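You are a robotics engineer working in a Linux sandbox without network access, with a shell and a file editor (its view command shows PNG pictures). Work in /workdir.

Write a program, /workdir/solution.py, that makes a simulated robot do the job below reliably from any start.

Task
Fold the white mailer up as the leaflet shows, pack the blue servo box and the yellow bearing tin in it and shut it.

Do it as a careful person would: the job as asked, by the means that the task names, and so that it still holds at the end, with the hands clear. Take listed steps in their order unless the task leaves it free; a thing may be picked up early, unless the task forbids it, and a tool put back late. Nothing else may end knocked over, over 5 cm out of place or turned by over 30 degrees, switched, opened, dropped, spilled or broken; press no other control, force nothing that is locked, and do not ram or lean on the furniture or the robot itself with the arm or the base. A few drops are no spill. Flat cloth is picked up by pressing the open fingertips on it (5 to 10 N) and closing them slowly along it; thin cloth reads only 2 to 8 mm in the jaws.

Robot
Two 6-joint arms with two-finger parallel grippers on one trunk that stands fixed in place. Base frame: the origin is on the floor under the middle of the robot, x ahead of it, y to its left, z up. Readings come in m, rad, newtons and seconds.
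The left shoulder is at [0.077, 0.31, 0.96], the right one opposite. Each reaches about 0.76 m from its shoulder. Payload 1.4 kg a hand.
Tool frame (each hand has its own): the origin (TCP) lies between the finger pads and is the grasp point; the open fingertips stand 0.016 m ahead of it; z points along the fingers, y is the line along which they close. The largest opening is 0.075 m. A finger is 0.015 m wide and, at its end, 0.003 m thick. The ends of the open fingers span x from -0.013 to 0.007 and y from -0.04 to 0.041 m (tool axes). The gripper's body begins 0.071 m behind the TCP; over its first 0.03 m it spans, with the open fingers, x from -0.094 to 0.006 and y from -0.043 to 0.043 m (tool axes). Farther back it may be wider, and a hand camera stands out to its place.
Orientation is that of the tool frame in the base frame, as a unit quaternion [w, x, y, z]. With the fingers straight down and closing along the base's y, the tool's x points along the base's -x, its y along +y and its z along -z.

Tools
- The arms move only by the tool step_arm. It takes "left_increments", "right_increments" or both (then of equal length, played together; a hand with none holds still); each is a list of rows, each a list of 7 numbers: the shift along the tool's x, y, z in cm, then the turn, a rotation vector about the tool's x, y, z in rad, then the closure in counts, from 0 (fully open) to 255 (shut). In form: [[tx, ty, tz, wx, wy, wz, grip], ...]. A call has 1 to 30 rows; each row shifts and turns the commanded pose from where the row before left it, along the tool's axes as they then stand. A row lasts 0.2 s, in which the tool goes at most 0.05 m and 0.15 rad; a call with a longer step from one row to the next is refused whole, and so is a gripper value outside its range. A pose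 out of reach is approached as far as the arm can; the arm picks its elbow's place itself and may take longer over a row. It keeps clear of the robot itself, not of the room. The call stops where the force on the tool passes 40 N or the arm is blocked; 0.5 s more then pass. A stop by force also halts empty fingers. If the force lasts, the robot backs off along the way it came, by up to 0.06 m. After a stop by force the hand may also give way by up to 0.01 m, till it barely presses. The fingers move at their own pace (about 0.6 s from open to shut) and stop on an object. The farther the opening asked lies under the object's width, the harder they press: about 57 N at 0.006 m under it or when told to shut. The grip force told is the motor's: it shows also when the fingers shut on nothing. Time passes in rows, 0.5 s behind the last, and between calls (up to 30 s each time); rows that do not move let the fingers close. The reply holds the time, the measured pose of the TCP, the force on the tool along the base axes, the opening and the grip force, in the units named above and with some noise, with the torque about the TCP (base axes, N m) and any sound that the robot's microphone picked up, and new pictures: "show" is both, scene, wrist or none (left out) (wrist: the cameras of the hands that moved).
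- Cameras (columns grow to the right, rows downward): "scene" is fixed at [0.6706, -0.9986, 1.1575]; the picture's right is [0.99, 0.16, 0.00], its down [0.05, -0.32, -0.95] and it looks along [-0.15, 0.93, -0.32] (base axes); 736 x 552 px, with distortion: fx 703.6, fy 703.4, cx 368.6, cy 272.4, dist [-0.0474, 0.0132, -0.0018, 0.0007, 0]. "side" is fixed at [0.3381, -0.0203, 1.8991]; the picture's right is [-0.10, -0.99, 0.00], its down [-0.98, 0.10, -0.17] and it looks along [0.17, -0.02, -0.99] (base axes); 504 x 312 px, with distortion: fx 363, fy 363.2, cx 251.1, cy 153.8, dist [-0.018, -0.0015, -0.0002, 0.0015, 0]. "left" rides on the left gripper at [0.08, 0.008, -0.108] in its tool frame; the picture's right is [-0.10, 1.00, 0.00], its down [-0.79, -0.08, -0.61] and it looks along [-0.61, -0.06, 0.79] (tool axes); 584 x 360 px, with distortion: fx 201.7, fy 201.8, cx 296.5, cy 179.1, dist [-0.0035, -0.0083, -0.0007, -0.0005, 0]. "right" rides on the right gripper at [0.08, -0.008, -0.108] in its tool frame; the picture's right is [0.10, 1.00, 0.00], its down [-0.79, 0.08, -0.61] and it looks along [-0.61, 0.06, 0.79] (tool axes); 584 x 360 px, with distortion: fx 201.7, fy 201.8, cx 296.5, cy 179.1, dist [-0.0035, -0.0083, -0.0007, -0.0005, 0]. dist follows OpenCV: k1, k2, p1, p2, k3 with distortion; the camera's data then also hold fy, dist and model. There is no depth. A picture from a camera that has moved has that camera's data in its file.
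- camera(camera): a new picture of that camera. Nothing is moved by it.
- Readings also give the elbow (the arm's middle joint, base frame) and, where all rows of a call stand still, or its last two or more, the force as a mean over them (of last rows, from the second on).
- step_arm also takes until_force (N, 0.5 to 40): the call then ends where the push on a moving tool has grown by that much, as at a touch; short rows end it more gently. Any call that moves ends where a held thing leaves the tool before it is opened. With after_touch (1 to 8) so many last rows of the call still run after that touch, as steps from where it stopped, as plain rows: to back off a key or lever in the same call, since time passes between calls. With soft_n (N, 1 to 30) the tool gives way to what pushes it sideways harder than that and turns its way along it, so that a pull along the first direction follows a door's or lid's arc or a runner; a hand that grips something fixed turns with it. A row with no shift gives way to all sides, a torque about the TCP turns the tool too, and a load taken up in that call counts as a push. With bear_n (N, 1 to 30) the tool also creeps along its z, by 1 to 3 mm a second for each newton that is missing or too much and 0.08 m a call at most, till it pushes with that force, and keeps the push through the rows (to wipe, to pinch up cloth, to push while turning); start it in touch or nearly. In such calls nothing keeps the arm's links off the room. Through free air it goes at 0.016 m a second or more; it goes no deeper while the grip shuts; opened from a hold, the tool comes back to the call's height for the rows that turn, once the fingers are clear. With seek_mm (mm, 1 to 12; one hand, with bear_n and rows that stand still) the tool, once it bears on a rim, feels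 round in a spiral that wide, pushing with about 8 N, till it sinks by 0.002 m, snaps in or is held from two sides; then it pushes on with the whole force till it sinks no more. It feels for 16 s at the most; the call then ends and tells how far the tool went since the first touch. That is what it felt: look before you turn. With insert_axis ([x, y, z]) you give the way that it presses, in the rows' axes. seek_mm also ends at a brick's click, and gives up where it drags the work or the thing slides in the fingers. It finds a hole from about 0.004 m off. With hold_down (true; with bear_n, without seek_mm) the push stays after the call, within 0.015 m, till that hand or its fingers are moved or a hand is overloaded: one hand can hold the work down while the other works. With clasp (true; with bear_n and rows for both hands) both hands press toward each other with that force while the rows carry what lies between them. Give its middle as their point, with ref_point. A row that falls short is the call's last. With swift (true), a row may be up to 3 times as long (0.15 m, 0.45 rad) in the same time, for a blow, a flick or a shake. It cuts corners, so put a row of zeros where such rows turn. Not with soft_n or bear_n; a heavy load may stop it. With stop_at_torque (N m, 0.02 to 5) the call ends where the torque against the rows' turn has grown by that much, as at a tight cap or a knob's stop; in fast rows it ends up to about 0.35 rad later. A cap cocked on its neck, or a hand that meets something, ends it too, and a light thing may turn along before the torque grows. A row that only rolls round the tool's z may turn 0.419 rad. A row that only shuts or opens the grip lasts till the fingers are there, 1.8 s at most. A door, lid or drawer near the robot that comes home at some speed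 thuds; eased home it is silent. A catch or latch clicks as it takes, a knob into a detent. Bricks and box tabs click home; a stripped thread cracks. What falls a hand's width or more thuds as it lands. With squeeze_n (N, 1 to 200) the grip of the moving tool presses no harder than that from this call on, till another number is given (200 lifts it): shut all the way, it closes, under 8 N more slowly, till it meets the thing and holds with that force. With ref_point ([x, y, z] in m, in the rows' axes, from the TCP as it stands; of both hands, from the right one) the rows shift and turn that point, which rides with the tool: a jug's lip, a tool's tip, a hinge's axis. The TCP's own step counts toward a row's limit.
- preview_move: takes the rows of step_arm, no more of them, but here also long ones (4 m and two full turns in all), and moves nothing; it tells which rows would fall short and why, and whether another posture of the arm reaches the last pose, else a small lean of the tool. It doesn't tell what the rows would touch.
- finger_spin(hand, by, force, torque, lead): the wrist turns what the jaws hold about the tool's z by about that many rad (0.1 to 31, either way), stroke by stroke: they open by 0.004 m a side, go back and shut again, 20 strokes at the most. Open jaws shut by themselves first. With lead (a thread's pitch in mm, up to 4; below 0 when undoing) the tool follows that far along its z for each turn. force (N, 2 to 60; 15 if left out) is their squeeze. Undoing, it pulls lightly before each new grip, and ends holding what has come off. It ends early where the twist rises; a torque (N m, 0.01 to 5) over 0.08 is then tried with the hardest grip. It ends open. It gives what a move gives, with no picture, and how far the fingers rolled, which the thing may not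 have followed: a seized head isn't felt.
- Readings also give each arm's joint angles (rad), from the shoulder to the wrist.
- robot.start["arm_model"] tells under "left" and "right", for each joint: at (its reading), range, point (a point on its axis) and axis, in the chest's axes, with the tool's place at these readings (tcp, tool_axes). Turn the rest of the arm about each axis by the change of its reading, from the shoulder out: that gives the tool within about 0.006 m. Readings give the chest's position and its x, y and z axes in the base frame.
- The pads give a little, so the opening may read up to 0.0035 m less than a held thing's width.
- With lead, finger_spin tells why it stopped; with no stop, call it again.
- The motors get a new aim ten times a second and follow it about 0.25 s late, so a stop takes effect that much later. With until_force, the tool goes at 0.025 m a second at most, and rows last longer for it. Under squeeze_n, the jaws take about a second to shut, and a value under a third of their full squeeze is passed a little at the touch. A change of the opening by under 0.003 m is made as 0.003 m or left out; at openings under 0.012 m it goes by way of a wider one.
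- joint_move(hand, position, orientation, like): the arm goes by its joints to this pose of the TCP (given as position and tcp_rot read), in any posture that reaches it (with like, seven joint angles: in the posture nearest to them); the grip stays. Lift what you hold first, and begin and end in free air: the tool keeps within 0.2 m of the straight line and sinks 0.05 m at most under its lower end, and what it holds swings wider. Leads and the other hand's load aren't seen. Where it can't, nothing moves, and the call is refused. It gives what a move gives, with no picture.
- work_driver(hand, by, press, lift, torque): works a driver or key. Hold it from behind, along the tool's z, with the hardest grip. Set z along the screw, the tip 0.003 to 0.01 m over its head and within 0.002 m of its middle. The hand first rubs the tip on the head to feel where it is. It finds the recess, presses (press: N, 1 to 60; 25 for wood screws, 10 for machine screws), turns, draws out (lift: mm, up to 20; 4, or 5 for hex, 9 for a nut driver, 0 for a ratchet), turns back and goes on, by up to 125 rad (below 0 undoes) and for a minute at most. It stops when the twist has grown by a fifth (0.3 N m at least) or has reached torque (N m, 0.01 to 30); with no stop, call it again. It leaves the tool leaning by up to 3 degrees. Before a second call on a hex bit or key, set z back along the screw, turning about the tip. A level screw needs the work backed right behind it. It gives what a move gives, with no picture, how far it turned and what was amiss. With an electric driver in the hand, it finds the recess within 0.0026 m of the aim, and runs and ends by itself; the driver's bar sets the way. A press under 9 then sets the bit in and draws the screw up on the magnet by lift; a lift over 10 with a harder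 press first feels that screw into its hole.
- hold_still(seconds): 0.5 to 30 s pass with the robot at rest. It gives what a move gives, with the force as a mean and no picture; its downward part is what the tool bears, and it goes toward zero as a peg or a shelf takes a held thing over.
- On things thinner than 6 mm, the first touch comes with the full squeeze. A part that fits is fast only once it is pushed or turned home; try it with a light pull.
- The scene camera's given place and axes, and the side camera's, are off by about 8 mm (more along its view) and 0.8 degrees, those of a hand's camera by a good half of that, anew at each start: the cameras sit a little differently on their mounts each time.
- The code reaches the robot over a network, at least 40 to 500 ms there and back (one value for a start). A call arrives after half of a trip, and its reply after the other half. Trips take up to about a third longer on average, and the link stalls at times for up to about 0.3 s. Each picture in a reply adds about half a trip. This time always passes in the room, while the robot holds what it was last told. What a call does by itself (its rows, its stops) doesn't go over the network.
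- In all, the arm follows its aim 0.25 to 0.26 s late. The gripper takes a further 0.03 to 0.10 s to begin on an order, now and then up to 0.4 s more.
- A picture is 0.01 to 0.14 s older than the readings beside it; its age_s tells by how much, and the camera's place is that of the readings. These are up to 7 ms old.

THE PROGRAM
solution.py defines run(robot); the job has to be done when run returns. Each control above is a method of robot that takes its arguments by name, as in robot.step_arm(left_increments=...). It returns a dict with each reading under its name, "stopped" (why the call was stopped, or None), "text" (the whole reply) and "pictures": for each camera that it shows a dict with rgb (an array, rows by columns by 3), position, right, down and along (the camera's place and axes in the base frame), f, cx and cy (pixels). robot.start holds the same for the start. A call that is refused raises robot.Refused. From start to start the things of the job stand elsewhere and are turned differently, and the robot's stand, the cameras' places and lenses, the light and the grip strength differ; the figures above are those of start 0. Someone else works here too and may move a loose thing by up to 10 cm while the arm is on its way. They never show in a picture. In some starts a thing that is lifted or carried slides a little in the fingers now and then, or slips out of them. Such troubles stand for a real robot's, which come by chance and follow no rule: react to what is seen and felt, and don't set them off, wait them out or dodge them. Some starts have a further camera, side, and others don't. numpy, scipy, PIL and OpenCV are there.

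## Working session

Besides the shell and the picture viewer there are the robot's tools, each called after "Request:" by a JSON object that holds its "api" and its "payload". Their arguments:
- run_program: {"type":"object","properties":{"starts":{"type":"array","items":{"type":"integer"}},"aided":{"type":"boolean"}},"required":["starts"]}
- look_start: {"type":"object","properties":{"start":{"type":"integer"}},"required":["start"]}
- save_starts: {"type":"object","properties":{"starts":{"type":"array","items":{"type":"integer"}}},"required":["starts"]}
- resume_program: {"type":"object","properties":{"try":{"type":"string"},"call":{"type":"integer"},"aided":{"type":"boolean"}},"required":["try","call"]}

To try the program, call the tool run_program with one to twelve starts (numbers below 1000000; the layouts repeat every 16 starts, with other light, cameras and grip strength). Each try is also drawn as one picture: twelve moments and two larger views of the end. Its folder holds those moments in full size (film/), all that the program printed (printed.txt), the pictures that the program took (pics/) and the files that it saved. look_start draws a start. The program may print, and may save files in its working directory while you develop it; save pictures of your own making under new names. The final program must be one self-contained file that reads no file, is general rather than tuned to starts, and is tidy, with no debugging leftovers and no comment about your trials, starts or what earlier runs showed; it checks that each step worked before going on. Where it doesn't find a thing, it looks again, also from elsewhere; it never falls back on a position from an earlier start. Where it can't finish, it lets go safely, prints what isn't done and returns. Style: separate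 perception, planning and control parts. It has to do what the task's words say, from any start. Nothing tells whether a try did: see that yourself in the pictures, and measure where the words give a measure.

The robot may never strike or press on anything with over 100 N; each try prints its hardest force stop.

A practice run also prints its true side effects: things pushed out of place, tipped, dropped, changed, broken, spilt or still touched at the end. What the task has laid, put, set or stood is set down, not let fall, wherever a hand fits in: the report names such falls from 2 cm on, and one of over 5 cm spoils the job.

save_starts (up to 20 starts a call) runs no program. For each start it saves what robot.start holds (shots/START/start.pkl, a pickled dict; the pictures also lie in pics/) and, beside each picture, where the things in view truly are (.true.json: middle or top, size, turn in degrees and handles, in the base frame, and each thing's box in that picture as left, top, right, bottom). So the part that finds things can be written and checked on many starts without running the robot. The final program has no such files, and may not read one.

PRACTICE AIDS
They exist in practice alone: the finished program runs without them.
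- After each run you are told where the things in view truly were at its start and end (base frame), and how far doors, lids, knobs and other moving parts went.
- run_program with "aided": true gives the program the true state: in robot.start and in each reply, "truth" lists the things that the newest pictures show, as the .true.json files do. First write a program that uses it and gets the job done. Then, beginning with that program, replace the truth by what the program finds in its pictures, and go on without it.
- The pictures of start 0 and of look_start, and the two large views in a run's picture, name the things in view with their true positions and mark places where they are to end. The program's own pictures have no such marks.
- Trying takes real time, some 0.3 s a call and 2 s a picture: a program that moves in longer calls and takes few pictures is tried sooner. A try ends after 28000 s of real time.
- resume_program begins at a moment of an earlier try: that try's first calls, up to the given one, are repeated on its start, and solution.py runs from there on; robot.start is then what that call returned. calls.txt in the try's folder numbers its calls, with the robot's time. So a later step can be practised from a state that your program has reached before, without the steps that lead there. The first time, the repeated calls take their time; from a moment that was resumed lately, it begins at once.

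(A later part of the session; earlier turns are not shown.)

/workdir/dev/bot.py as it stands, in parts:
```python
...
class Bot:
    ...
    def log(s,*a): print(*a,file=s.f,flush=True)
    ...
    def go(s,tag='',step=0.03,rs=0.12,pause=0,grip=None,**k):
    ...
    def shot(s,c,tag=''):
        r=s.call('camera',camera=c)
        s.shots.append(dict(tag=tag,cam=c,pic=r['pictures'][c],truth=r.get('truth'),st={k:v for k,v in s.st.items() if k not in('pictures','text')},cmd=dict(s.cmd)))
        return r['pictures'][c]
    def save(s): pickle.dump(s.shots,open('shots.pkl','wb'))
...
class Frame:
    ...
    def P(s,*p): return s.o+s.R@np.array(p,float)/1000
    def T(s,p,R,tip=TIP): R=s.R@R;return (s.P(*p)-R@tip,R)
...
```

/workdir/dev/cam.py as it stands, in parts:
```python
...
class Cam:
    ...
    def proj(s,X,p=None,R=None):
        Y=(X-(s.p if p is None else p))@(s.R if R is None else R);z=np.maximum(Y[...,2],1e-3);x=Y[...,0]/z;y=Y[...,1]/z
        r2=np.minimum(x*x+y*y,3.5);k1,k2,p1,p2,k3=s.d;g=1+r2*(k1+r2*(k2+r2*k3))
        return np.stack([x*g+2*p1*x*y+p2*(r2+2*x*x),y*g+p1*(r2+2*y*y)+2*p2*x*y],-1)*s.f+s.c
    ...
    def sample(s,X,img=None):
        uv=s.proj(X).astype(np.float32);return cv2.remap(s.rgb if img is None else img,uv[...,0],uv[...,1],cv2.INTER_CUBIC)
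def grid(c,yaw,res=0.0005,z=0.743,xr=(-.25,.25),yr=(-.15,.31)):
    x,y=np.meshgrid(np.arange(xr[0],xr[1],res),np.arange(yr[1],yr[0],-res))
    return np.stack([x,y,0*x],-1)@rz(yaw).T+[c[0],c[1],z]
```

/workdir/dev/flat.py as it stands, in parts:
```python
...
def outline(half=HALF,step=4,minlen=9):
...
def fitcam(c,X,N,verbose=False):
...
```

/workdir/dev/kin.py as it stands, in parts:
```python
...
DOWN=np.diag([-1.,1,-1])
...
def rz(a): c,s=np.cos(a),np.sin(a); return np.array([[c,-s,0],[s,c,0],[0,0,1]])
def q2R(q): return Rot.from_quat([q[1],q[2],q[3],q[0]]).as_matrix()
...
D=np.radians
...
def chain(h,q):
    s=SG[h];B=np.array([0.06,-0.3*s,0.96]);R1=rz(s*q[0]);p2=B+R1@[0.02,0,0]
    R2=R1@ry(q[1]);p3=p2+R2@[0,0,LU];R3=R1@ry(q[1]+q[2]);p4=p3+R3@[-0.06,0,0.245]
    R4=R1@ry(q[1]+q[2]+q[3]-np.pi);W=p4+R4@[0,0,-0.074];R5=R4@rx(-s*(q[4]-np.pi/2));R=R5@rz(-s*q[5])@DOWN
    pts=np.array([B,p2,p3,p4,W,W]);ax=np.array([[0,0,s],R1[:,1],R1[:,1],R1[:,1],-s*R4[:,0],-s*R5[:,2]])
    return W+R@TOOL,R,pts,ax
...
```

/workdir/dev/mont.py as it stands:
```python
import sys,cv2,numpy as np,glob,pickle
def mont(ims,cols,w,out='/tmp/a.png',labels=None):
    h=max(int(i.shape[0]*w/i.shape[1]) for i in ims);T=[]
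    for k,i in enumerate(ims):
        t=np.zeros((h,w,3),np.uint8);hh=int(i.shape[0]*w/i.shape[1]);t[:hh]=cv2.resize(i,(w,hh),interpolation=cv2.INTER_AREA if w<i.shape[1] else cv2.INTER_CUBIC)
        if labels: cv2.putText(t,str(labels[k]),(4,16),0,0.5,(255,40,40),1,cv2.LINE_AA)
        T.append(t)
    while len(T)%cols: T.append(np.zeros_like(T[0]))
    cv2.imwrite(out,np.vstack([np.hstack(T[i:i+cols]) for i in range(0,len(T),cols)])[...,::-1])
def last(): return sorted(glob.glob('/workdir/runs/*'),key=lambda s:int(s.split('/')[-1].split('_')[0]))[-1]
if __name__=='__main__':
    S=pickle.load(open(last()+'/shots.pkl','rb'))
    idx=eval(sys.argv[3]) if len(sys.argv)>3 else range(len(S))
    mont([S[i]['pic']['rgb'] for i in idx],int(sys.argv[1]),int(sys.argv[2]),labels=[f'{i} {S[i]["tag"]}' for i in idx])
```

View /tmp/a.png

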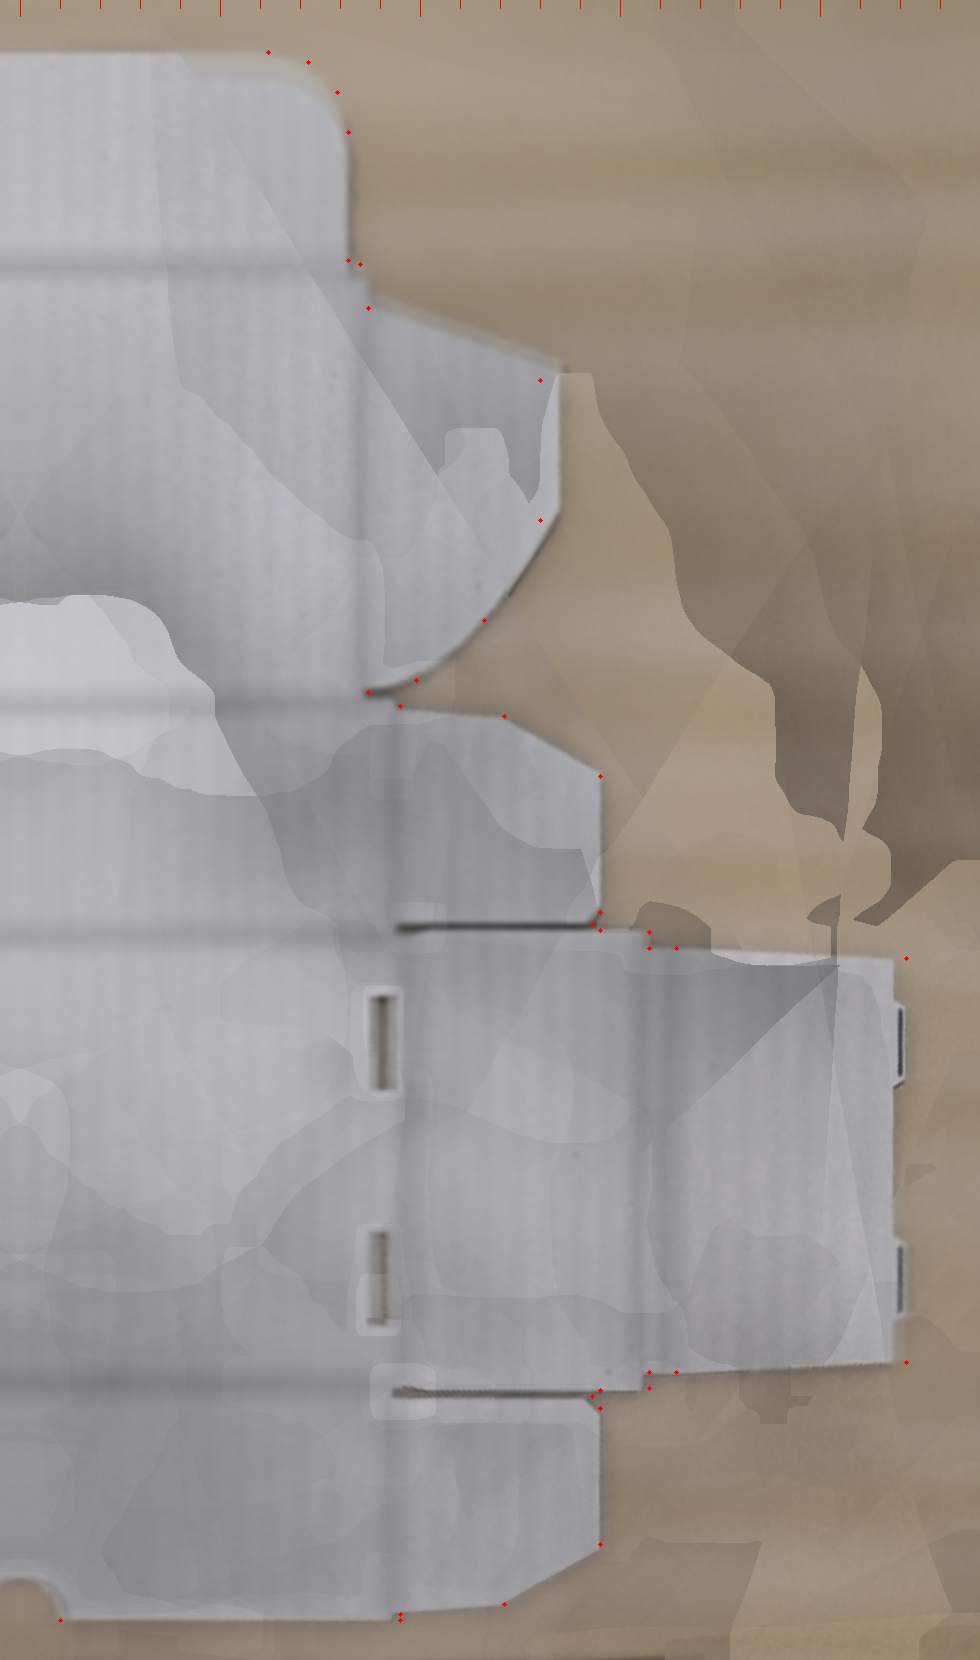

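```bash
cd /workdir; cat > dev/t2.py <<'E'
from flat import *
import flat,pickle
from bot import Frame
S=pickle.load(open('/workdir/runs/004_start1/shots.pkl','rb'));M=Frame([.379,-.068],D(-93))
half=np.array([(12,-115),(93,-115),(95,-113.5),(121,-111),(145,-96),(145,-62),(143,-59),(145,-57.5),(157.3,-57),(157.3,-53),(164,-53),(218.3,-50.5),(218.3,50.5),(164,53),(157.3,53),(157.3,57),(145,57.5),(143,59),(145,62),(145,96),(121,111),(95,113.5),(87,117),(99,120),(109,127),(122,140),(135,162),(135,197),(87,214),(85,221),(82,222),(82,252),(79.3,261),(72,268),(62,270)],float)*1.015
G=grid(M.o,D(-93),res=0.00025,z=0.7429,xr=(-.24,.24),yr=(-.125,.29))
for rnd in range(4):
    X0,N0=outline(half);X=X0@M.R.T+M.o;N=N0@M.R.T;acc=0;wt=0;out=[];med=[]
    for i,s in enumerate(S):
        c=Cam(s['pic']);(p,R),res,ok,sd,cov=fitcam(c,X,N);med.append(np.median(abs(res)))
        out.append((p,R,cov,(abs(res)<1).mean()));c.p,c.R=p,R
        if i>1 and (abs(res)<1).mean()>.7 and sd[:3].max()<0.0015:
            im=c.sample(G).astype(float);uv=c.proj(G);ins=(uv[...,0]>2)&(uv[...,0]<581)&(uv[...,1]>2)&(uv[...,1]<357)
            g=im.mean(2);w=ins*cv2.blur(cv2.erode((cv2.blur(g,(25,25))>90).astype(np.uint8),np.ones((61,61))).astype(float),(41,41))*((p[2]-.74)/np.linalg.norm(G-p,axis=2)**2)**3
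            acc=acc+im/np.percentile(g[ins],85)*190*w[...,None];wt=wt+w
    acc=acc+acc[:,::-1];wt=wt+wt[:,::-1];im=acc/(wt[...,None]+1e-9);B=gaussian_filter(np.log(im[...,2]+15),1)
    smp=lambda P,B=B:map_coordinates(B,[(290-P[...,1])*4,(P[...,0]+240)*4],order=1)
    L=gaussian_filter(np.log(im.mean(2)+15),2)
    def crease(ax,v,lo,hi):
        s=np.arange(-5,5,.1);t=np.linspace(lo,hi,60);P=np.zeros((len(s),60,2));P[...,ax]=v+s[:,None];P[...,1-ax]=t
        pr=smp(P,L).mean(1);pr-=np.linspace(pr[0],pr[-1],len(pr));w=np.maximum(0,pr.min()*.5-pr);return round(v+(w*s).sum()/w.sum(),1)
    cr=[crease(1,v,-70,70) for v in(-56.5,56.5,115.5,225.3)];k=np.polyfit(cr,[-56.5,56.5,115.5,225.3],1)
    print(rnd,np.mean(med).round(3),cr,k,[crease(0,98,-14,14),crease(0,95,65,105),crease(0,87,130,200)])
    # move each segment onto the edge, re-intersect by least squares
    rows=[];rhs=[];n=len(half)
    segs=[(j,j+1) for j in range(n-1)]
    for j,l in segs:
        a,b=half[j],half[l];Ls=np.linalg.norm(b-a);m=np.array([b[1]-a[1],a[0]-b[0]])/Ls
        if Ls<8 or (abs(abs(a[1])-58)<1.5 and abs(b[1]-a[1])<1): continue
        for t in np.linspace(.2,.8,7):
            p=a+(b-a)*t
            if p[0]>215 and 16<abs(p[1])<44: continue
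            s=np.arange(-3,3.01,.1);pr=smp(p+s[:,None]*m);o=s[1:-1][(pr[:-2]-pr[2:]).argmax()]
            r=np.zeros((n,2));r[j]=m*(1-t);r[l]=m*t;rows.append(r.ravel());rhs.append(o)
    s=np.arange(-3,3.01,.1);pr=sum(smp(np.array([x,half[-1,1]])+s[:,None]*[0,1]) for x in range(0,55,5));r=np.zeros((n,2));r[-1,1]=3;rows.append(r.ravel());rhs.append(3*s[1:-1][(pr[:-2]-pr[2:]).argmax()])
    A=np.array(rows);old=half.copy();half=half+np.linalg.solve(A.T@A+0.2*np.eye(2*n),A.T@np.array(rhs)).reshape(n,2)
    half=half*k[0]+[0,k[1]]
print(np.round(half,1).tolist())
pickle.dump(out,open('/tmp/fit004.pkl','wb'))
im=im.clip(0,255).astype(np.uint8)[:,940:].copy()
for p in old: cv2.circle(im,(int(20+p[0]*4),int((290-p[1])*4)),2,(255,0,0),-1)
cv2.imwrite('/tmp/a.png',im[...,::-1])
E
python3 dev/t2.py | sed 's/  */ /g'
```

```text
0 0.252 [np.float64(-56.7), np.float64(56.6), np.float64(115.0), np.float64(223.0)] [1.0076 0.0869] [np.float64(97.5), np.float64(94.8), np.float64(87.1)]
1 0.214 [np.float64(-56.9), np.float64(56.8), np.float64(115.5), np.float64(224.4)] [1.0019 0.0912] [np.float64(98.0), np.float64(95.4), np.float64(87.7)]
2 0.21 [np.float64(-57.0), np.float64(56.8), np.float64(115.6), np.float64(224.8)] [1.0001 0.1412] [np.float64(98.1), np.float64(95.6), np.float64(87.8)]
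3 0.196 [np.float64(-56.9), np.float64(56.7), np.float64(115.6), np.float64(225.0)] [0.9997 0.125 ] [np.float64(98.1), np.float64(95.5), np.float64(87.7)]
[[12.3, -116.9], [95.3, -117.2], [97.3, -115.1], [122.9, -113.2], [148.1, -99.1], [148.1, -63.1], [146.5, -60.0], [148.5, -58.5], [161.1, -57.9], [161.1, -53.8], [168.0, -54.5], [223.3, -51.6], [222.8, 51.9], [168.0, 54.5], [161.1, 54.7], [161.1, 58.8], [148.5, 59.3], [146.5, 60.9], [148.4, 64.0], [148.3, 98.6], [125.0, 111.8], [101.2, 115.3], [88.8, 118.8], [101.5, 122.1], [112.5, 130.3], [124.9, 143.8], [138.1, 165.2], [138.0, 202.4], [89.0, 219.3], [87.1, 226.8], [83.7, 227.9], [83.6, 258.6], [80.9, 267.6], [73.4, 275.4], [63.7, 278.1]]
```

View /tmp/a.png

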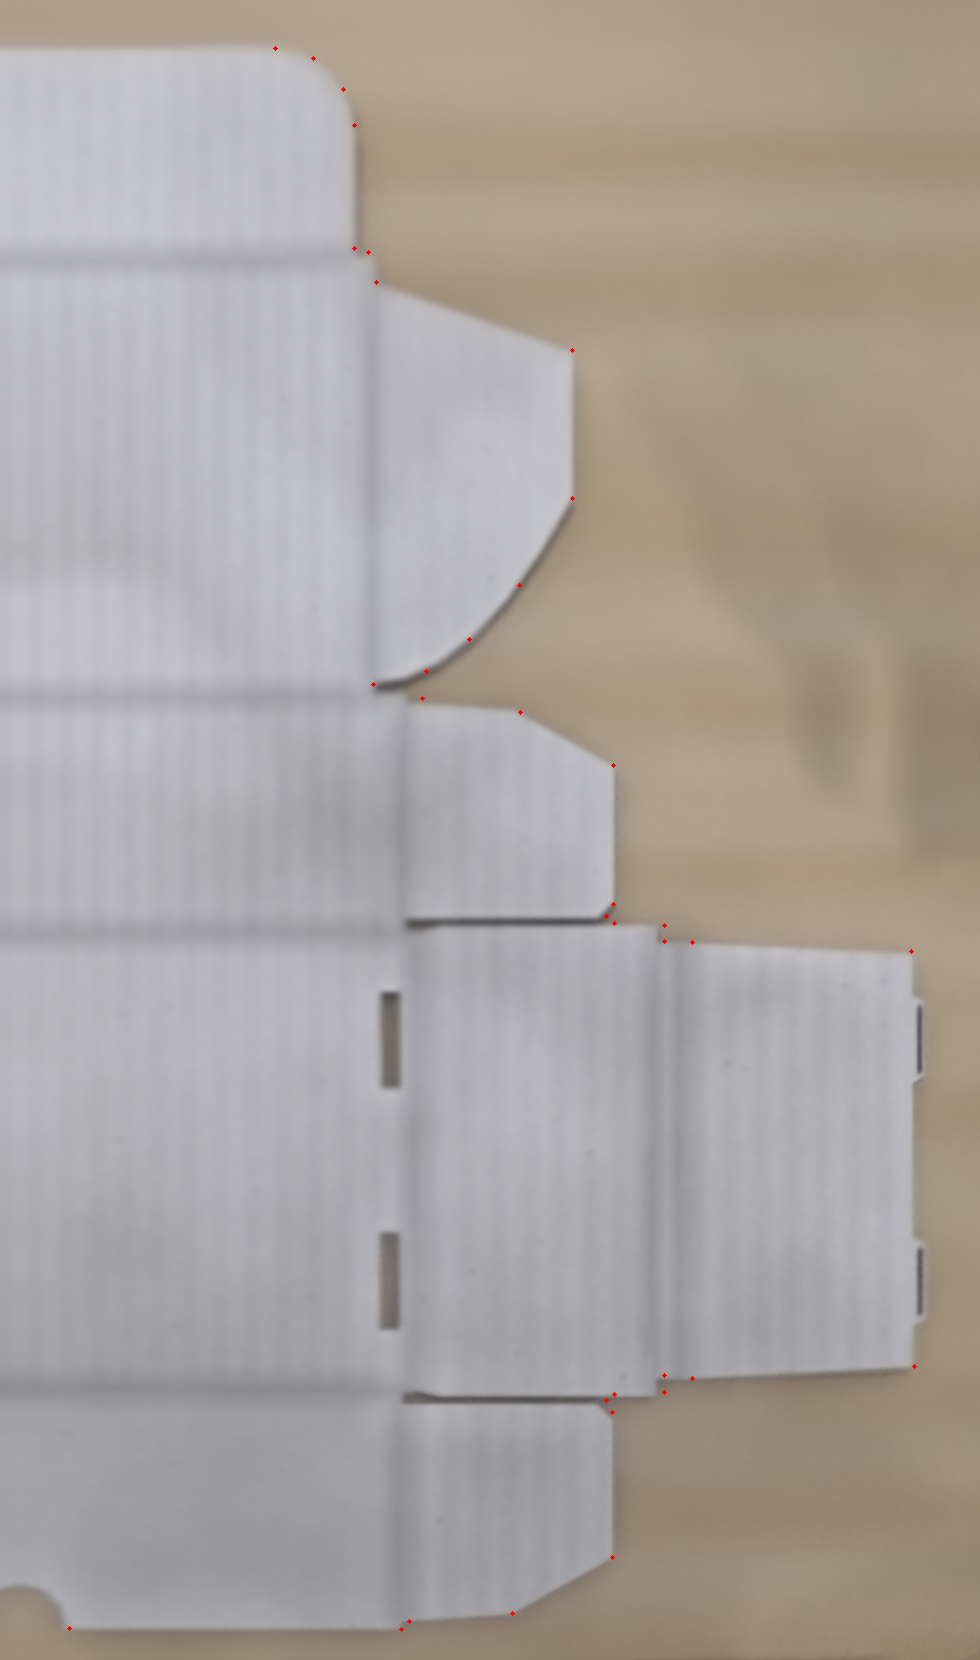

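```bash
cd /workdir; cat > dev/t3.py <<'E'
from flat import *
import pickle,sys
S=pickle.load(open('/workdir/runs/004_start1/shots.pkl','rb'));O=pickle.load(open('/tmp/fit004.pkl','rb'))
def grav(h,q):
    p,R,pts,ax=chain(h,q);g=np.array([0,0,-9.81])
    ms=[(1.47,(pts[1]+pts[2])/2,1),(0.98,(pts[2]+pts[3])/2,2),(0.47,pts[3]*.3+pts[4]*.7,3),(0.4,pts[4]+R[:,2]*0.03,4),(0.6,pts[4]+R[:,2]*0.09,5)]
    return np.array([sum(ax[j]@np.cross(c-pts[j],m*g) for m,c,k in ms if k>=j) for j in range(6)])
for h in SG:
    I=[i for i,s in enumerate(S) if s['cam']==h and O[i][3]>0.7]
    Q=[J6(S[i]['st'],h) for i in I];C=[Cam(S[i]['pic']) for i in I]
    E=[ik(h,*S[i]['cmd'][h])-q for i,q in zip(I,Q)];TG=[grav(h,q) for q in Q]
    MV=[np.sign(J6(S[i]['st'],h)-J6(S[i-1]['st'],h)) for i in I]
    p,R=fk(h,Q[0]);mp=R.T@(C[0].p-p);mR=R.T@C[0].R
    print(h,'mount',mp,'max dev',max(np.linalg.norm(fk(h,q)[0]+fk(h,q)[1]@mp-c.p) for q,c in zip(Q,C)))
    if h=='right': print(np.round(np.degrees(np.array(E))*MV,2)[1:].T)
    for name,use in(('offs',[0,1,2]),('+grav',[0,1,2,3]),('+grav+lash',[0,1,2,3,4]),('+grav+gsign',[0,1,2,3,5]),('+grav+gain',[0,1,2,3,6]),('+grav+tool',[0,1,2,3,7]),('all',range(8))):
        sd=np.array([[.04]*6,[.004]*3+[.008]*3,[.002,.002,.001,.002,.002,.005],[.01,.01,.01,.05,.05,.05],[.01]*6,[.01]*6,[.02]*6,[.04]*3+[0]*3])*np.isin(range(8),use)[:,None]
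        def res(x,raw=False):
            x=x.reshape(8,6);v=x*sd;out=[]
            for i,q,e,t,mv in zip(I,Q,E,TG,MV):
                p,R=fk(h,q+v[0]+v[3]*t+v[4]*mv+v[5]*np.tanh(t/0.1)+v[6]*(q-np.mean(Q,0)));R=R@ev(v[7,:3])
                cp=p+R@(mp+v[1,:3]);cR=R@ev(v[1,3:])@mR
                B=ev(v[2,3:]);cp=B@(cp-[.38,-.07,.74])+[.38,-.07,.74]+v[2,:3];cR=B@cR
                d=np.r_[O[i][0]-cp,rv(O[i][1]@cR.T)]
                if raw:
                    tip=p+R@[0,0,.016]-(p+R@(mp+v[1,:3]));out.append(np.r_[(d[:3]+np.cross(d[3:],tip))*1000,np.degrees(d[3:])])
                else: out.append(np.linalg.solve(np.linalg.cholesky(O[i][2]+np.diag([.0004]*3+[.001]*3)**2),d))
            return np.array(out) if raw else np.r_[np.ravel(out),x.ravel()]
        r=least_squares(res,np.zeros(48));v=r.x.reshape(8,6)*sd
        print(name,'cost %.0f'%r.cost,'tip rms',np.round(np.sqrt((res(r.x,1)**2).mean(0)),2))
        if name in('all','+grav'):
            for k in use: print('     ',k,np.round(np.degrees(v[k]),2) if k not in(1,2) else np.round(np.r_[v[k,:3]*1000,np.degrees(v[k,3:])],2))
E
python3 dev/t3.py | sed 's/  */ /g'
```

```text
left mount [ 0.0795 0.0081 -0.1082] max dev 0.0012355413621345935
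offs cost 180 tip rms [0.93 1.2 0.92 0.21 0.27 0.14]
+grav cost 146 tip rms [0.99 1.03 0.77 0.18 0.23 0.15]
 0 [ 0.33 -1.21 0.56 -2.12 0.41 -0.02]
 1 [-2.99 -2.07 1.52 0.04 0.37 0.05]
 2 [-4.47 1.99 1.69 0.18 -0.1 0.35]
 3 [0. 0.06 0.03 0.52 0.85 0. ]
+grav+lash cost 110 tip rms [0.82 0.78 0.71 0.17 0.2 0.12]
+grav+gsign cost 139 tip rms [0.93 1.03 0.75 0.17 0.24 0.14]
+grav+gain cost 133 tip rms [0.98 0.96 0.78 0.18 0.21 0.13]
+grav+tool cost 145 tip rms [0.99 1.03 0.77 0.18 0.23 0.15]
all cost 101 tip rms [0.71 0.79 0.71 0.16 0.21 0.11]
 0 [ 0.38 -1.87 0.24 -1.87 0.37 0.26]
 1 [-2.02 -1.98 1.56 0.05 -0.01 0.04]
 2 [-5.19 2.96 1.55 0.21 -0.06 0.33]
 3 [-0. 0.17 -0.03 -0.12 0.64 -0. ]
 4 [-0.12 -0.02 -0.01 -0.06 0.07 -0.01]
 5 [ 0. -0.12 0.01 0.16 0.15 0. ]
 6 [ 0.2 -0.57 0.03 -0.12 0.15 -0.05]
 7 [0.02 0.29 0.24 0. 0. 0. ]
right mount [ 0.08 -0.0076 -0.1084] max dev 0.0009615654281081913
[[-0.31 0.24 0.14 -0.14 0.12 0.36 0.07 0.07 0.14 0.38 0.25 0.22 0.21 0.37 0.23]
 [ 0.74 0.7 0.71 0.54 0.63 0.73 0.69 0.65 0.75 1.09 0.26 -1.08 0.7 0.43 0.94]
 [ 0.45 0.22 0.29 0.07 0.45 -0.52 0.73 -0.02 0.57 0.81 -0.31 -0.77 0.41 0.03 0.88]
 [ 0.42 0.47 0.15 0.05 0.46 0.58 -0.05 -0.3 0.41 0.57 -0.26 -0.45 0.4 0.14 0.81]
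 [ 0.07 0.39 0.59 -0.15 0.27 0.26 0.27 0.25 0.68 0.8 0.54 0.09 0.64 0.22 0.31]
 [ 0.35 0.55 0.42 -0.07 0.36 0.41 0.34 0.04 0.62 0.4 0.13 0.29 0.55 0.08 0.25]]
offs cost 254 tip rms [1.24 1.26 0.87 0.23 0.41 0.23]
+grav cost 193 tip rms [1.21 1.14 0.85 0.18 0.38 0.2 ]
 0 [-1.38 0.1 0.08 2.04 -2.16 2.14]
 1 [ 0.17 3.88 7.69 -0.27 0.52 -0.02]
 2 [ 8.6 -0.49 1.5 -0.02 0.13 0.75]
 3 [0. 0. 0.01 0.84 0.82 0. ]
+grav+lash cost 124 tip rms [1.19 0.81 0.76 0.17 0.36 0.12]
+grav+gsign cost 189 tip rms [1.25 1.12 0.83 0.18 0.36 0.21]
+grav+gain cost 147 tip rms [1.21 1.13 0.73 0.16 0.37 0.16]
+grav+tool cost 193 tip rms [1.21 1.14 0.86 0.18 0.38 0.2 ]
all cost 100 tip rms [1.12 0.78 0.64 0.16 0.35 0.12]
 0 [-1.34 -1.28 -0.87 2.66 -2.16 1.67]
 1 [ 0.87 4.55 7.17 -0.11 0.16 -0.06]
 2 [ 6.36 -1.94 0.73 -0.04 0.08 0.73]
 3 [-0. 0.24 -0.05 0.76 -0.11 -0. ]
 4 [-0.17 -0.07 -0.04 0.04 -0.01 -0.04]
 5 [-0. -0.08 -0.05 0.1 0.16 -0. ]
 6 [-0.11 -0.69 0.98 0.76 -0.05 0.04]
 7 [-0.19 0.21 0.51 0. 0. 0. ]
```

```bash
cd /workdir && cat > solution.py <<'E'
import sys,os
sys.path.insert(0,'/workdir/dev')
from bot import *
def run(robot):
    b=Bot(robot)
    c=robot.start['pictures']['scene'];p=np.array([0.33,-0.47,0.93]);v=p+[0,0,0.05]-c['position'];a=np.arctan2(v[1],v[0])-np.pi/2
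    b.go(right=(np.array([0.3,-0.4,0.93]),DOWN))
    for g in(0,255):
        for r in(0,-90):
            b.go(right=(p,rz(a+D(r))@DOWN),grip={'right':g},pause=4);b.shot('scene')
    b.save()
E
```

```text
(no output)
```

Request:
{"api": "run_program", "payload": {"starts": [9]}}

```text
start 9: the program ran to its end; ended at 17 s after 9 calls; force stops 0; side effects: none; picture: runs/007_start9/film.png
truly, at the start (base frame, m): white mailer middle [0.394, -0.123, 0.741], turned -55.0 degrees; blue servo box middle [0.507, 0.205, 0.75], turned 125.0 degrees; white mailer inside top [0.398, -0.121, 0.743], turned -55.0 degrees; yellow bearing tin middle [0.493, -0.389, 0.748], turned -43.0 degrees; white mailer left inner wall middle [0.284, 0.035, 0.741], turned to 0.0 degrees (shut 90.0, open 0.0); white mailer left wall top middle [0.302, 0.008, 0.741], turned to 0.0 degrees (shut 90.0, open 0.0); white mailer left outer wall middle [0.321, -0.019, 0.741], turned to -0.0 degrees (shut 90.0, open 0.0); white mailer left front ear middle [0.256, -0.074, 0.741], turned to -0.0 degrees (shut 90.0, open 0.0); white mailer left back ear middle [0.395, 0.023, 0.741], turned to 0.0 degrees (shut 90.0, open 0.0); white mailer left lid wing middle [0.472, 0.064, 0.741], turned to 0.0 degrees (shut 90.0, open 0.0); white mailer front wall middle [0.324, -0.173, 0.741], turned to 0.0 degrees (shut 90.0, open 0.0); white mailer back wall middle [0.465, -0.074, 0.741], turned to -0.0 degrees (shut 90.0, open 0.0); white mailer lid middle [0.534, -0.026, 0.741], turned to -0.0 degrees (shut 90.0, open 0.0); white mailer right front ear middle [0.394, -0.27, 0.741], turned to -0.0 degrees (shut 90.0, open 0.0); white mailer tuck flap middle [0.6, 0.021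, 0.741], turned to -0.0 degrees (shut 90.0, open 0.0); white mailer right outer wall middle [0.468, -0.228, 0.741], turned to -0.0 degrees (shut 90.0, open 0.0)
truly, at the end (base frame, m): white mailer middle [0.394, -0.123, 0.741], turned -55.0 degrees; blue servo box middle [0.507, 0.205, 0.75], turned 125.0 degrees; white mailer inside top [0.398, -0.121, 0.743], turned -55.0 degrees; yellow bearing tin middle [0.493, -0.389, 0.748], turned -43.0 degrees; white mailer left inner wall middle [0.284, 0.035, 0.741], turned to 0.0 degrees (shut 90.0, open 0.0); white mailer left wall top middle [0.302, 0.008, 0.741], turned to 0.0 degrees (shut 90.0, open 0.0); white mailer left outer wall middle [0.321, -0.019, 0.741], turned to -0.0 degrees (shut 90.0, open 0.0); white mailer right front ear middle [0.394, -0.27, 0.741], turned to -0.0 degrees (shut 90.0, open 0.0); white mailer left front ear middle [0.256, -0.074, 0.741], turned to -0.0 degrees (shut 90.0, open 0.0); white mailer left back ear middle [0.395, 0.023, 0.741], turned to 0.0 degrees (shut 90.0, open 0.0); white mailer right inner wall middle [0.505, -0.282, 0.741], turned to 0.0 degrees (shut 90.0, open 0.0); white mailer right wall top middle [0.487, -0.255, 0.741], turned to 0.0 degrees (shut 90.0, open 0.0); white mailer left lid wing middle [0.472, 0.064, 0.741], turned to 0.0 degrees (shut 90.0, open 0.0); white mailer right outer wall middle [0.468, -0.228, 0.741], turned to -0.0 degrees (shut 90.0, open 0.0); white mailer front wall middle [0.324, -0.173, 0.741], turned to 0.0 degrees (shut 90.0, open 0.0); white mailer back wall middle [0.465, -0.074, 0.741], turned to -0.0 degrees (shut 90.0, open 0.0)
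truly, parts that move: white mailer left inner wall turns from 90 (shut) to 0 (open) degrees: 0 at the start, 0 to 0 on the way, 0 at the end; white mailer left wall top turns from 90 (shut) to 0 (open) degrees: 0 at the start, 0 to 0 on the way, 0 at the end; white mailer left outer wall turns from 90 (shut) to 0 (open) degrees: -0 at the start, -0 to -0 on the way, -0 at the end; white mailer left front ear turns from 90 (shut) to 0 (open) degrees: -0 at the start, -0 to -0 on the way, -0 at the end; white mailer left back ear turns from 90 (shut) to 0 (open) degrees: 0 at the start, 0 to 0 on the way, 0 at the end; white mailer left lid wing turns from 90 (shut) to 0 (open) degrees: 0 at the start, 0 to 0 on the way, 0 at the end; white mailer front wall turns from 90 (shut) to 0 (open) degrees: 0 at the start, 0 to 0 on the way, 0 at the end; white mailer back wall turns from 90 (shut) to 0 (open) degrees: -0 at the start, -0 to -0 on the way, -0 at the end
```

```bash
cd /workdir; cat > dev/t4.py <<'E'
from cam import *
from mont import *
S=pickle.load(open(last()+'/shots.pkl','rb'));ims=[]
for i,s in enumerate(S):
    c=Cam(s['pic']);p=np.array(s['st']['right_position']);R=q2R(s['st']['right_tcp_rot'])
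    u,z=np.meshgrid(np.arange(-.14,.14,.0004),np.arange(-.29,.04,.0004))
    X=np.stack([u,0*u,z] if i%2==0 else [0*u,u,z],-1)@R.T+p
    im=(255*(c.sample(X)/255.)**0.5).astype(np.uint8)
    for k in range(-14,14,2): cv2.line(im,(int((k/100+.14)/.0004),0),(int((k/100+.14)/.0004),830),(0,255,0) if k==0 else (255,120,0),1)
    for k in range(-28,4,2): cv2.line(im,(0,int((k/100+.29)/.0004)),(700,int((k/100+.29)/.0004)),(0,255,0) if k==0 else (255,120,0),1)
    ims.append(im)
mont([ims[i] for i in(2,1,3)],3,700)
E
python3 dev/t4.py
```

```text
(no output)
```

View /tmp/a.png

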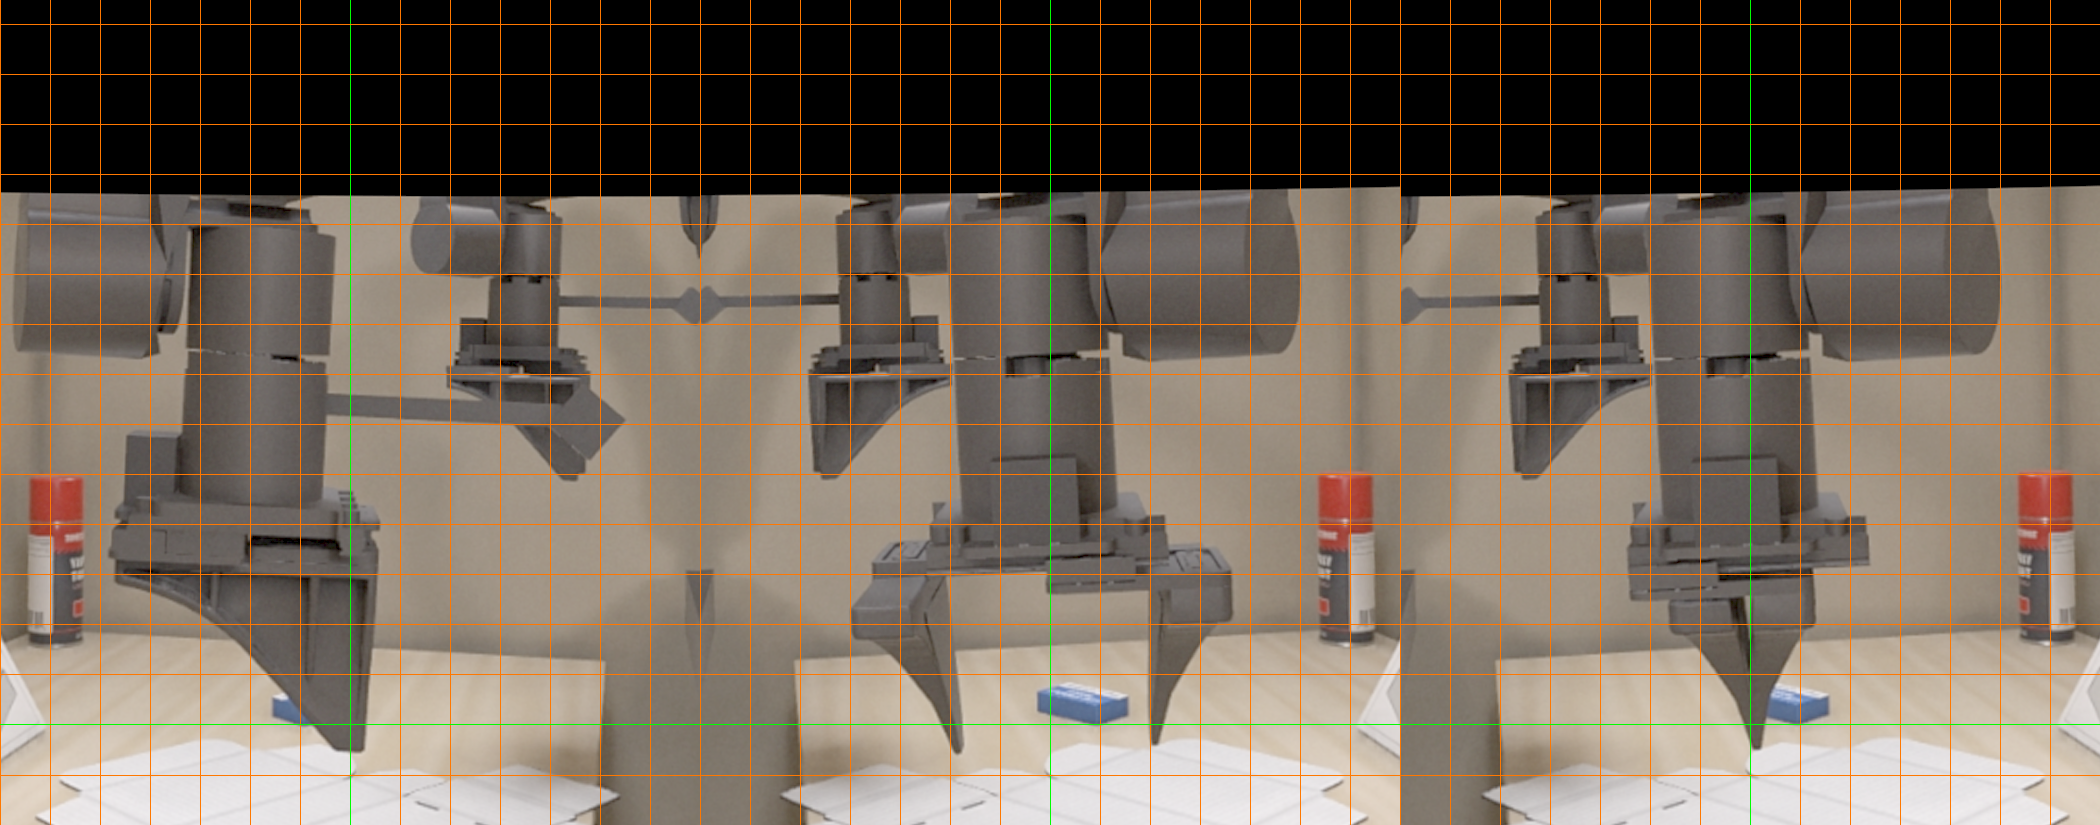

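```bash
cd /workdir; cat > dev/t5.py <<'E'
from flat import *
import pickle
from mont import mont
ims=[];res={}
for s in range(16):
    d=pickle.load(open(f'/workdir/shots/{s}/start.pkl','rb'))
    for h in SG:
        c=Cam(d['pictures'][h]);p=np.array(d[h+'_position']);R=q2R(d[h+'_tcp_rot'])
        if s<8:
            uv=c.proj(np.array([[0.005,y,0.016] for y in(-.039,.039)])@R.T+p)
            im=cv2.resize(c.rgb[120:200,210:380],None,fx=3,fy=3,interpolation=cv2.INTER_CUBIC)
            for u in uv: cv2.circle(im,(int((u[0]-210+.5)*3),int((u[1]-120+.5)*3)),3,(255,0,0),1)
            ims.append(im)
        if s in (0,5): print(c.f,c.c,c.d,R.T@(c.p-p),d[h+'_gripper_width'])
mont(ims,4,510)
E
python3 dev/t5.py
```

```text
[201.7 201.8] [296.5 179.1] [-0.0035 -0.0083 -0.0007 -0.0005  0.    ] [ 0.0798  0.0075 -0.1086] 0.075
[201.7 201.8] [296.5 179.1] [-0.0035 -0.0083 -0.0007 -0.0005  0.    ] [ 0.0793 -0.0078 -0.1082] 0.075
[201.7 201.8] [296.5 179.1] [-0.0035 -0.0083 -0.0007 -0.0005  0.    ] [ 0.0797  0.0081 -0.1086] 0.0751
[201.7 201.8] [296.5 179.1] [-0.0035 -0.0083 -0.0007 -0.0005  0.    ] [ 0.0797 -0.0078 -0.1081] 0.0751
```

View /tmp/a.png

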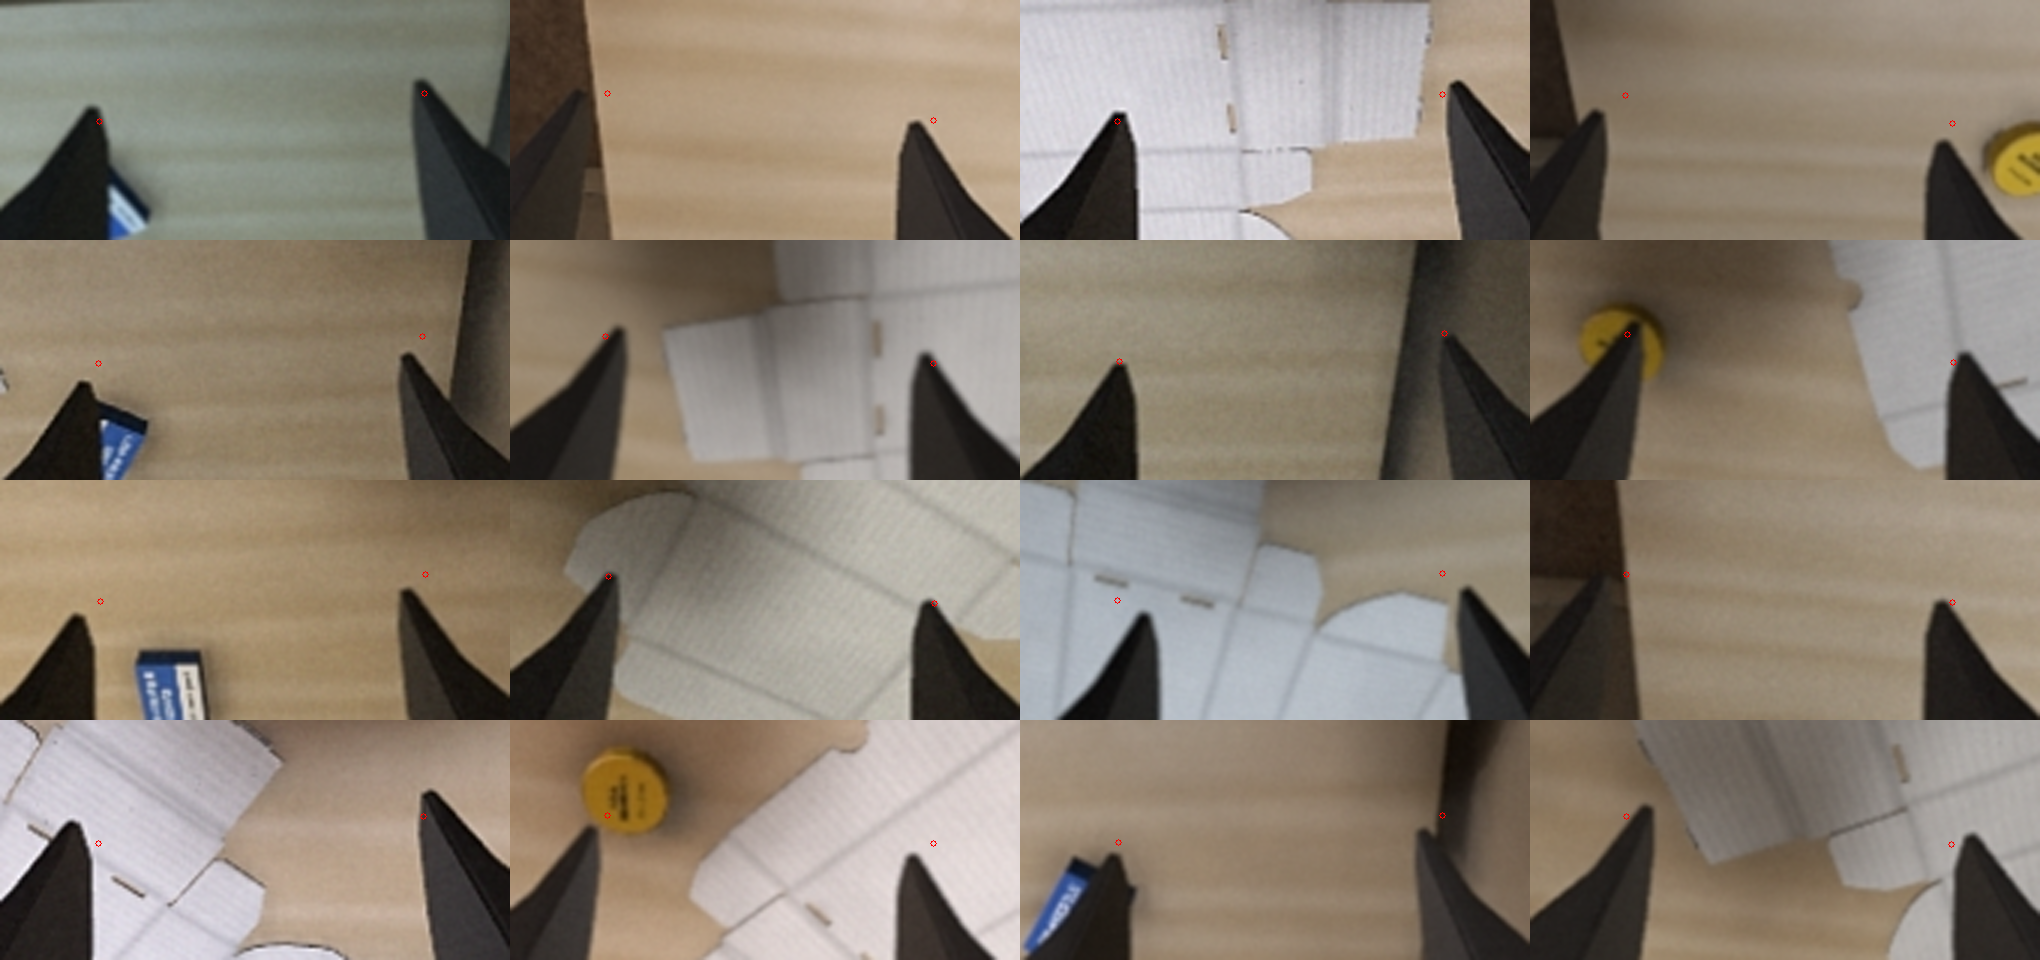

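```bash
cd /workdir; cat > dev/t6.py <<'E'
from flat import *
import pickle,glob
def tips(gray,guess):
    out=[]
    for u,v in guess:
        u0,v0=int(u)-18,int(v)-18;w=cv2.resize(gray[v0:v0+44,u0:u0+37].astype(np.float32),None,fx=5,fy=5,interpolation=cv2.INTER_CUBIC)
        lo,hi=np.percentile(w[-50:],8),np.percentile(w[:40],10)
        if hi<2.2*lo+20: return None
        n,lab,st,_=cv2.connectedComponentsWithStats((w<(lo+np.median(w[:80]))/2).astype(np.uint8));m=lab==1+st[1:,4].argmax()
        ys,xs=np.nonzero(m);top=ys.min()
        if top<3: return None
        out.append([u0+(xs[ys<top+8].mean()+.5)/5-.5,v0+top/5-.5])
    return np.array(out)
E=[]
for s in range(16):
    d=pickle.load(open(f'/workdir/shots/{s}/start.pkl','rb'))
    for h in SG:
        c=Cam(d['pictures'][h]);p=np.array(d[h+'_position']);R=q2R(d[h+'_tcp_rot']);X=np.array([[0.005,y,0.016] for y in(-.0388,.0388)])
        t=tips(c.rgb.mean(2),c.proj(X@R.T+p))
        if t is None: continue
        r=least_squares(lambda x:(c.proj((X+x)@R.T+p)-t).ravel(),np.zeros(3),x_scale=.001);E.append(r.x*1000);print(s,h,np.round(r.x*1000,1),np.round(np.linalg.norm(r.x)*1000,1),np.round(r.fun,1))
print(np.mean(E,0),np.std(E,0),len(E))
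# stiffness
A=[];B=[]
for f in glob.glob('/workdir/runs/00[4-7]*/shots.pkl'):
    for s in pickle.load(open(f,'rb')):
        for h in SG:
            q=J6(s['st'],h);p,R,pts,ax=chain(h,q);e=ik(h,*s['cmd'][h])-ik(h,np.array(s['st'][h+'_position']),q2R(s['st'][h+'_tcp_rot']))
            A.append(-e);B.append(np.cross(ax,p-pts)@s['st'][h+'_contact_force']+ax@s['st'][h+'_torque'])
A=np.array(A);B=np.array(B);k=(A*B).sum(0)/(A*A).sum(0);print('Kp',k,'res',(B-A*k).std(0),B.std(0))
E
python3 dev/t6.py | sed 's/  */ /g'
```

```text
0 left [ 4.1 -0.9 -0.3] 4.2 [ 0. 0.3 -0. -0.3]
1 left [ 5.3 2.5 -4. ] 7.1 [-0. -0.6 0. 0.6]
1 right [ 8.9 -7.4 -17. ] 20.6 [-0.3 3.8 0.3 -3.9]
2 right [-2.4 0.8 8.7] 9.1 [ 0. -0.1 -0. 0.1]
4 left [-0.2 -4.8 -5. ] 6.9 [ 0. 0.5 -0. -0.4]
4 right [-0.8 -0.3 2.4] 2.6 [ 0. -0. -0. 0.]
5 left [-3.2 5.9 -1.8] 6.9 [ 0. 0.2 -0. -0.2]
6 left [11.8 -0.9 -9.4] 15.1 [ 0. 0. -0. -0.]
7 right [3.2 4.4 0.4] 5.5 [-0. 0.2 0. -0.2]
8 left [ 1.2 -1.9 1. ] 2.5 [-0. -0.4 0. 0.4]
8 right [ 6.7 -0.1 -2.3] 7.1 [-0. 0.4 0. -0.5]
9 left [-2.1 0.9 -3.4] 4.1 [ 0. 0. -0. -0.]
9 right [ 5.9 -6.1 -2. ] 8.7 [ 0. -0.1 -0. 0.1]
10 right [-3.2 1.7 -9.1] 9.8 [ 0. -0.1 -0. 0.1]
11 right [ 3.8 0.5 -0.7] 3.9 [-0. 0.1 0. -0.1]
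12 left [ 1.8 5.8 -3. ] 6.8 [-0. -0.2 0. 0.2]
12 right [ 6.2 -0.6 -6.2] 8.8 [-0. 0.4 0. -0.4]
14 left [ -1.8 -5.1 -10. ] 11.4 [ 0. 0.2 -0. -0.1]
14 right [ 6.5 -4. -3.2] 8.3 [-0. 0.5 0. -0.5]
15 left [ 0.5 -4.9 -7.1] 8.6 [ 0. 0.4 -0. -0.4]
[ 2.6127 -0.7301 -3.6026] [4.1948 3.7084 5.2851] 20
Kp [70.1677 62.9337 61.5485 7.3058 8.0526 3.6305] res [0.4987 0.7801 0.6117 0.5364 0.1588 0.0784] [0.8344 1.3433 0.8751 0.5734 0.1685 0.0859]
```

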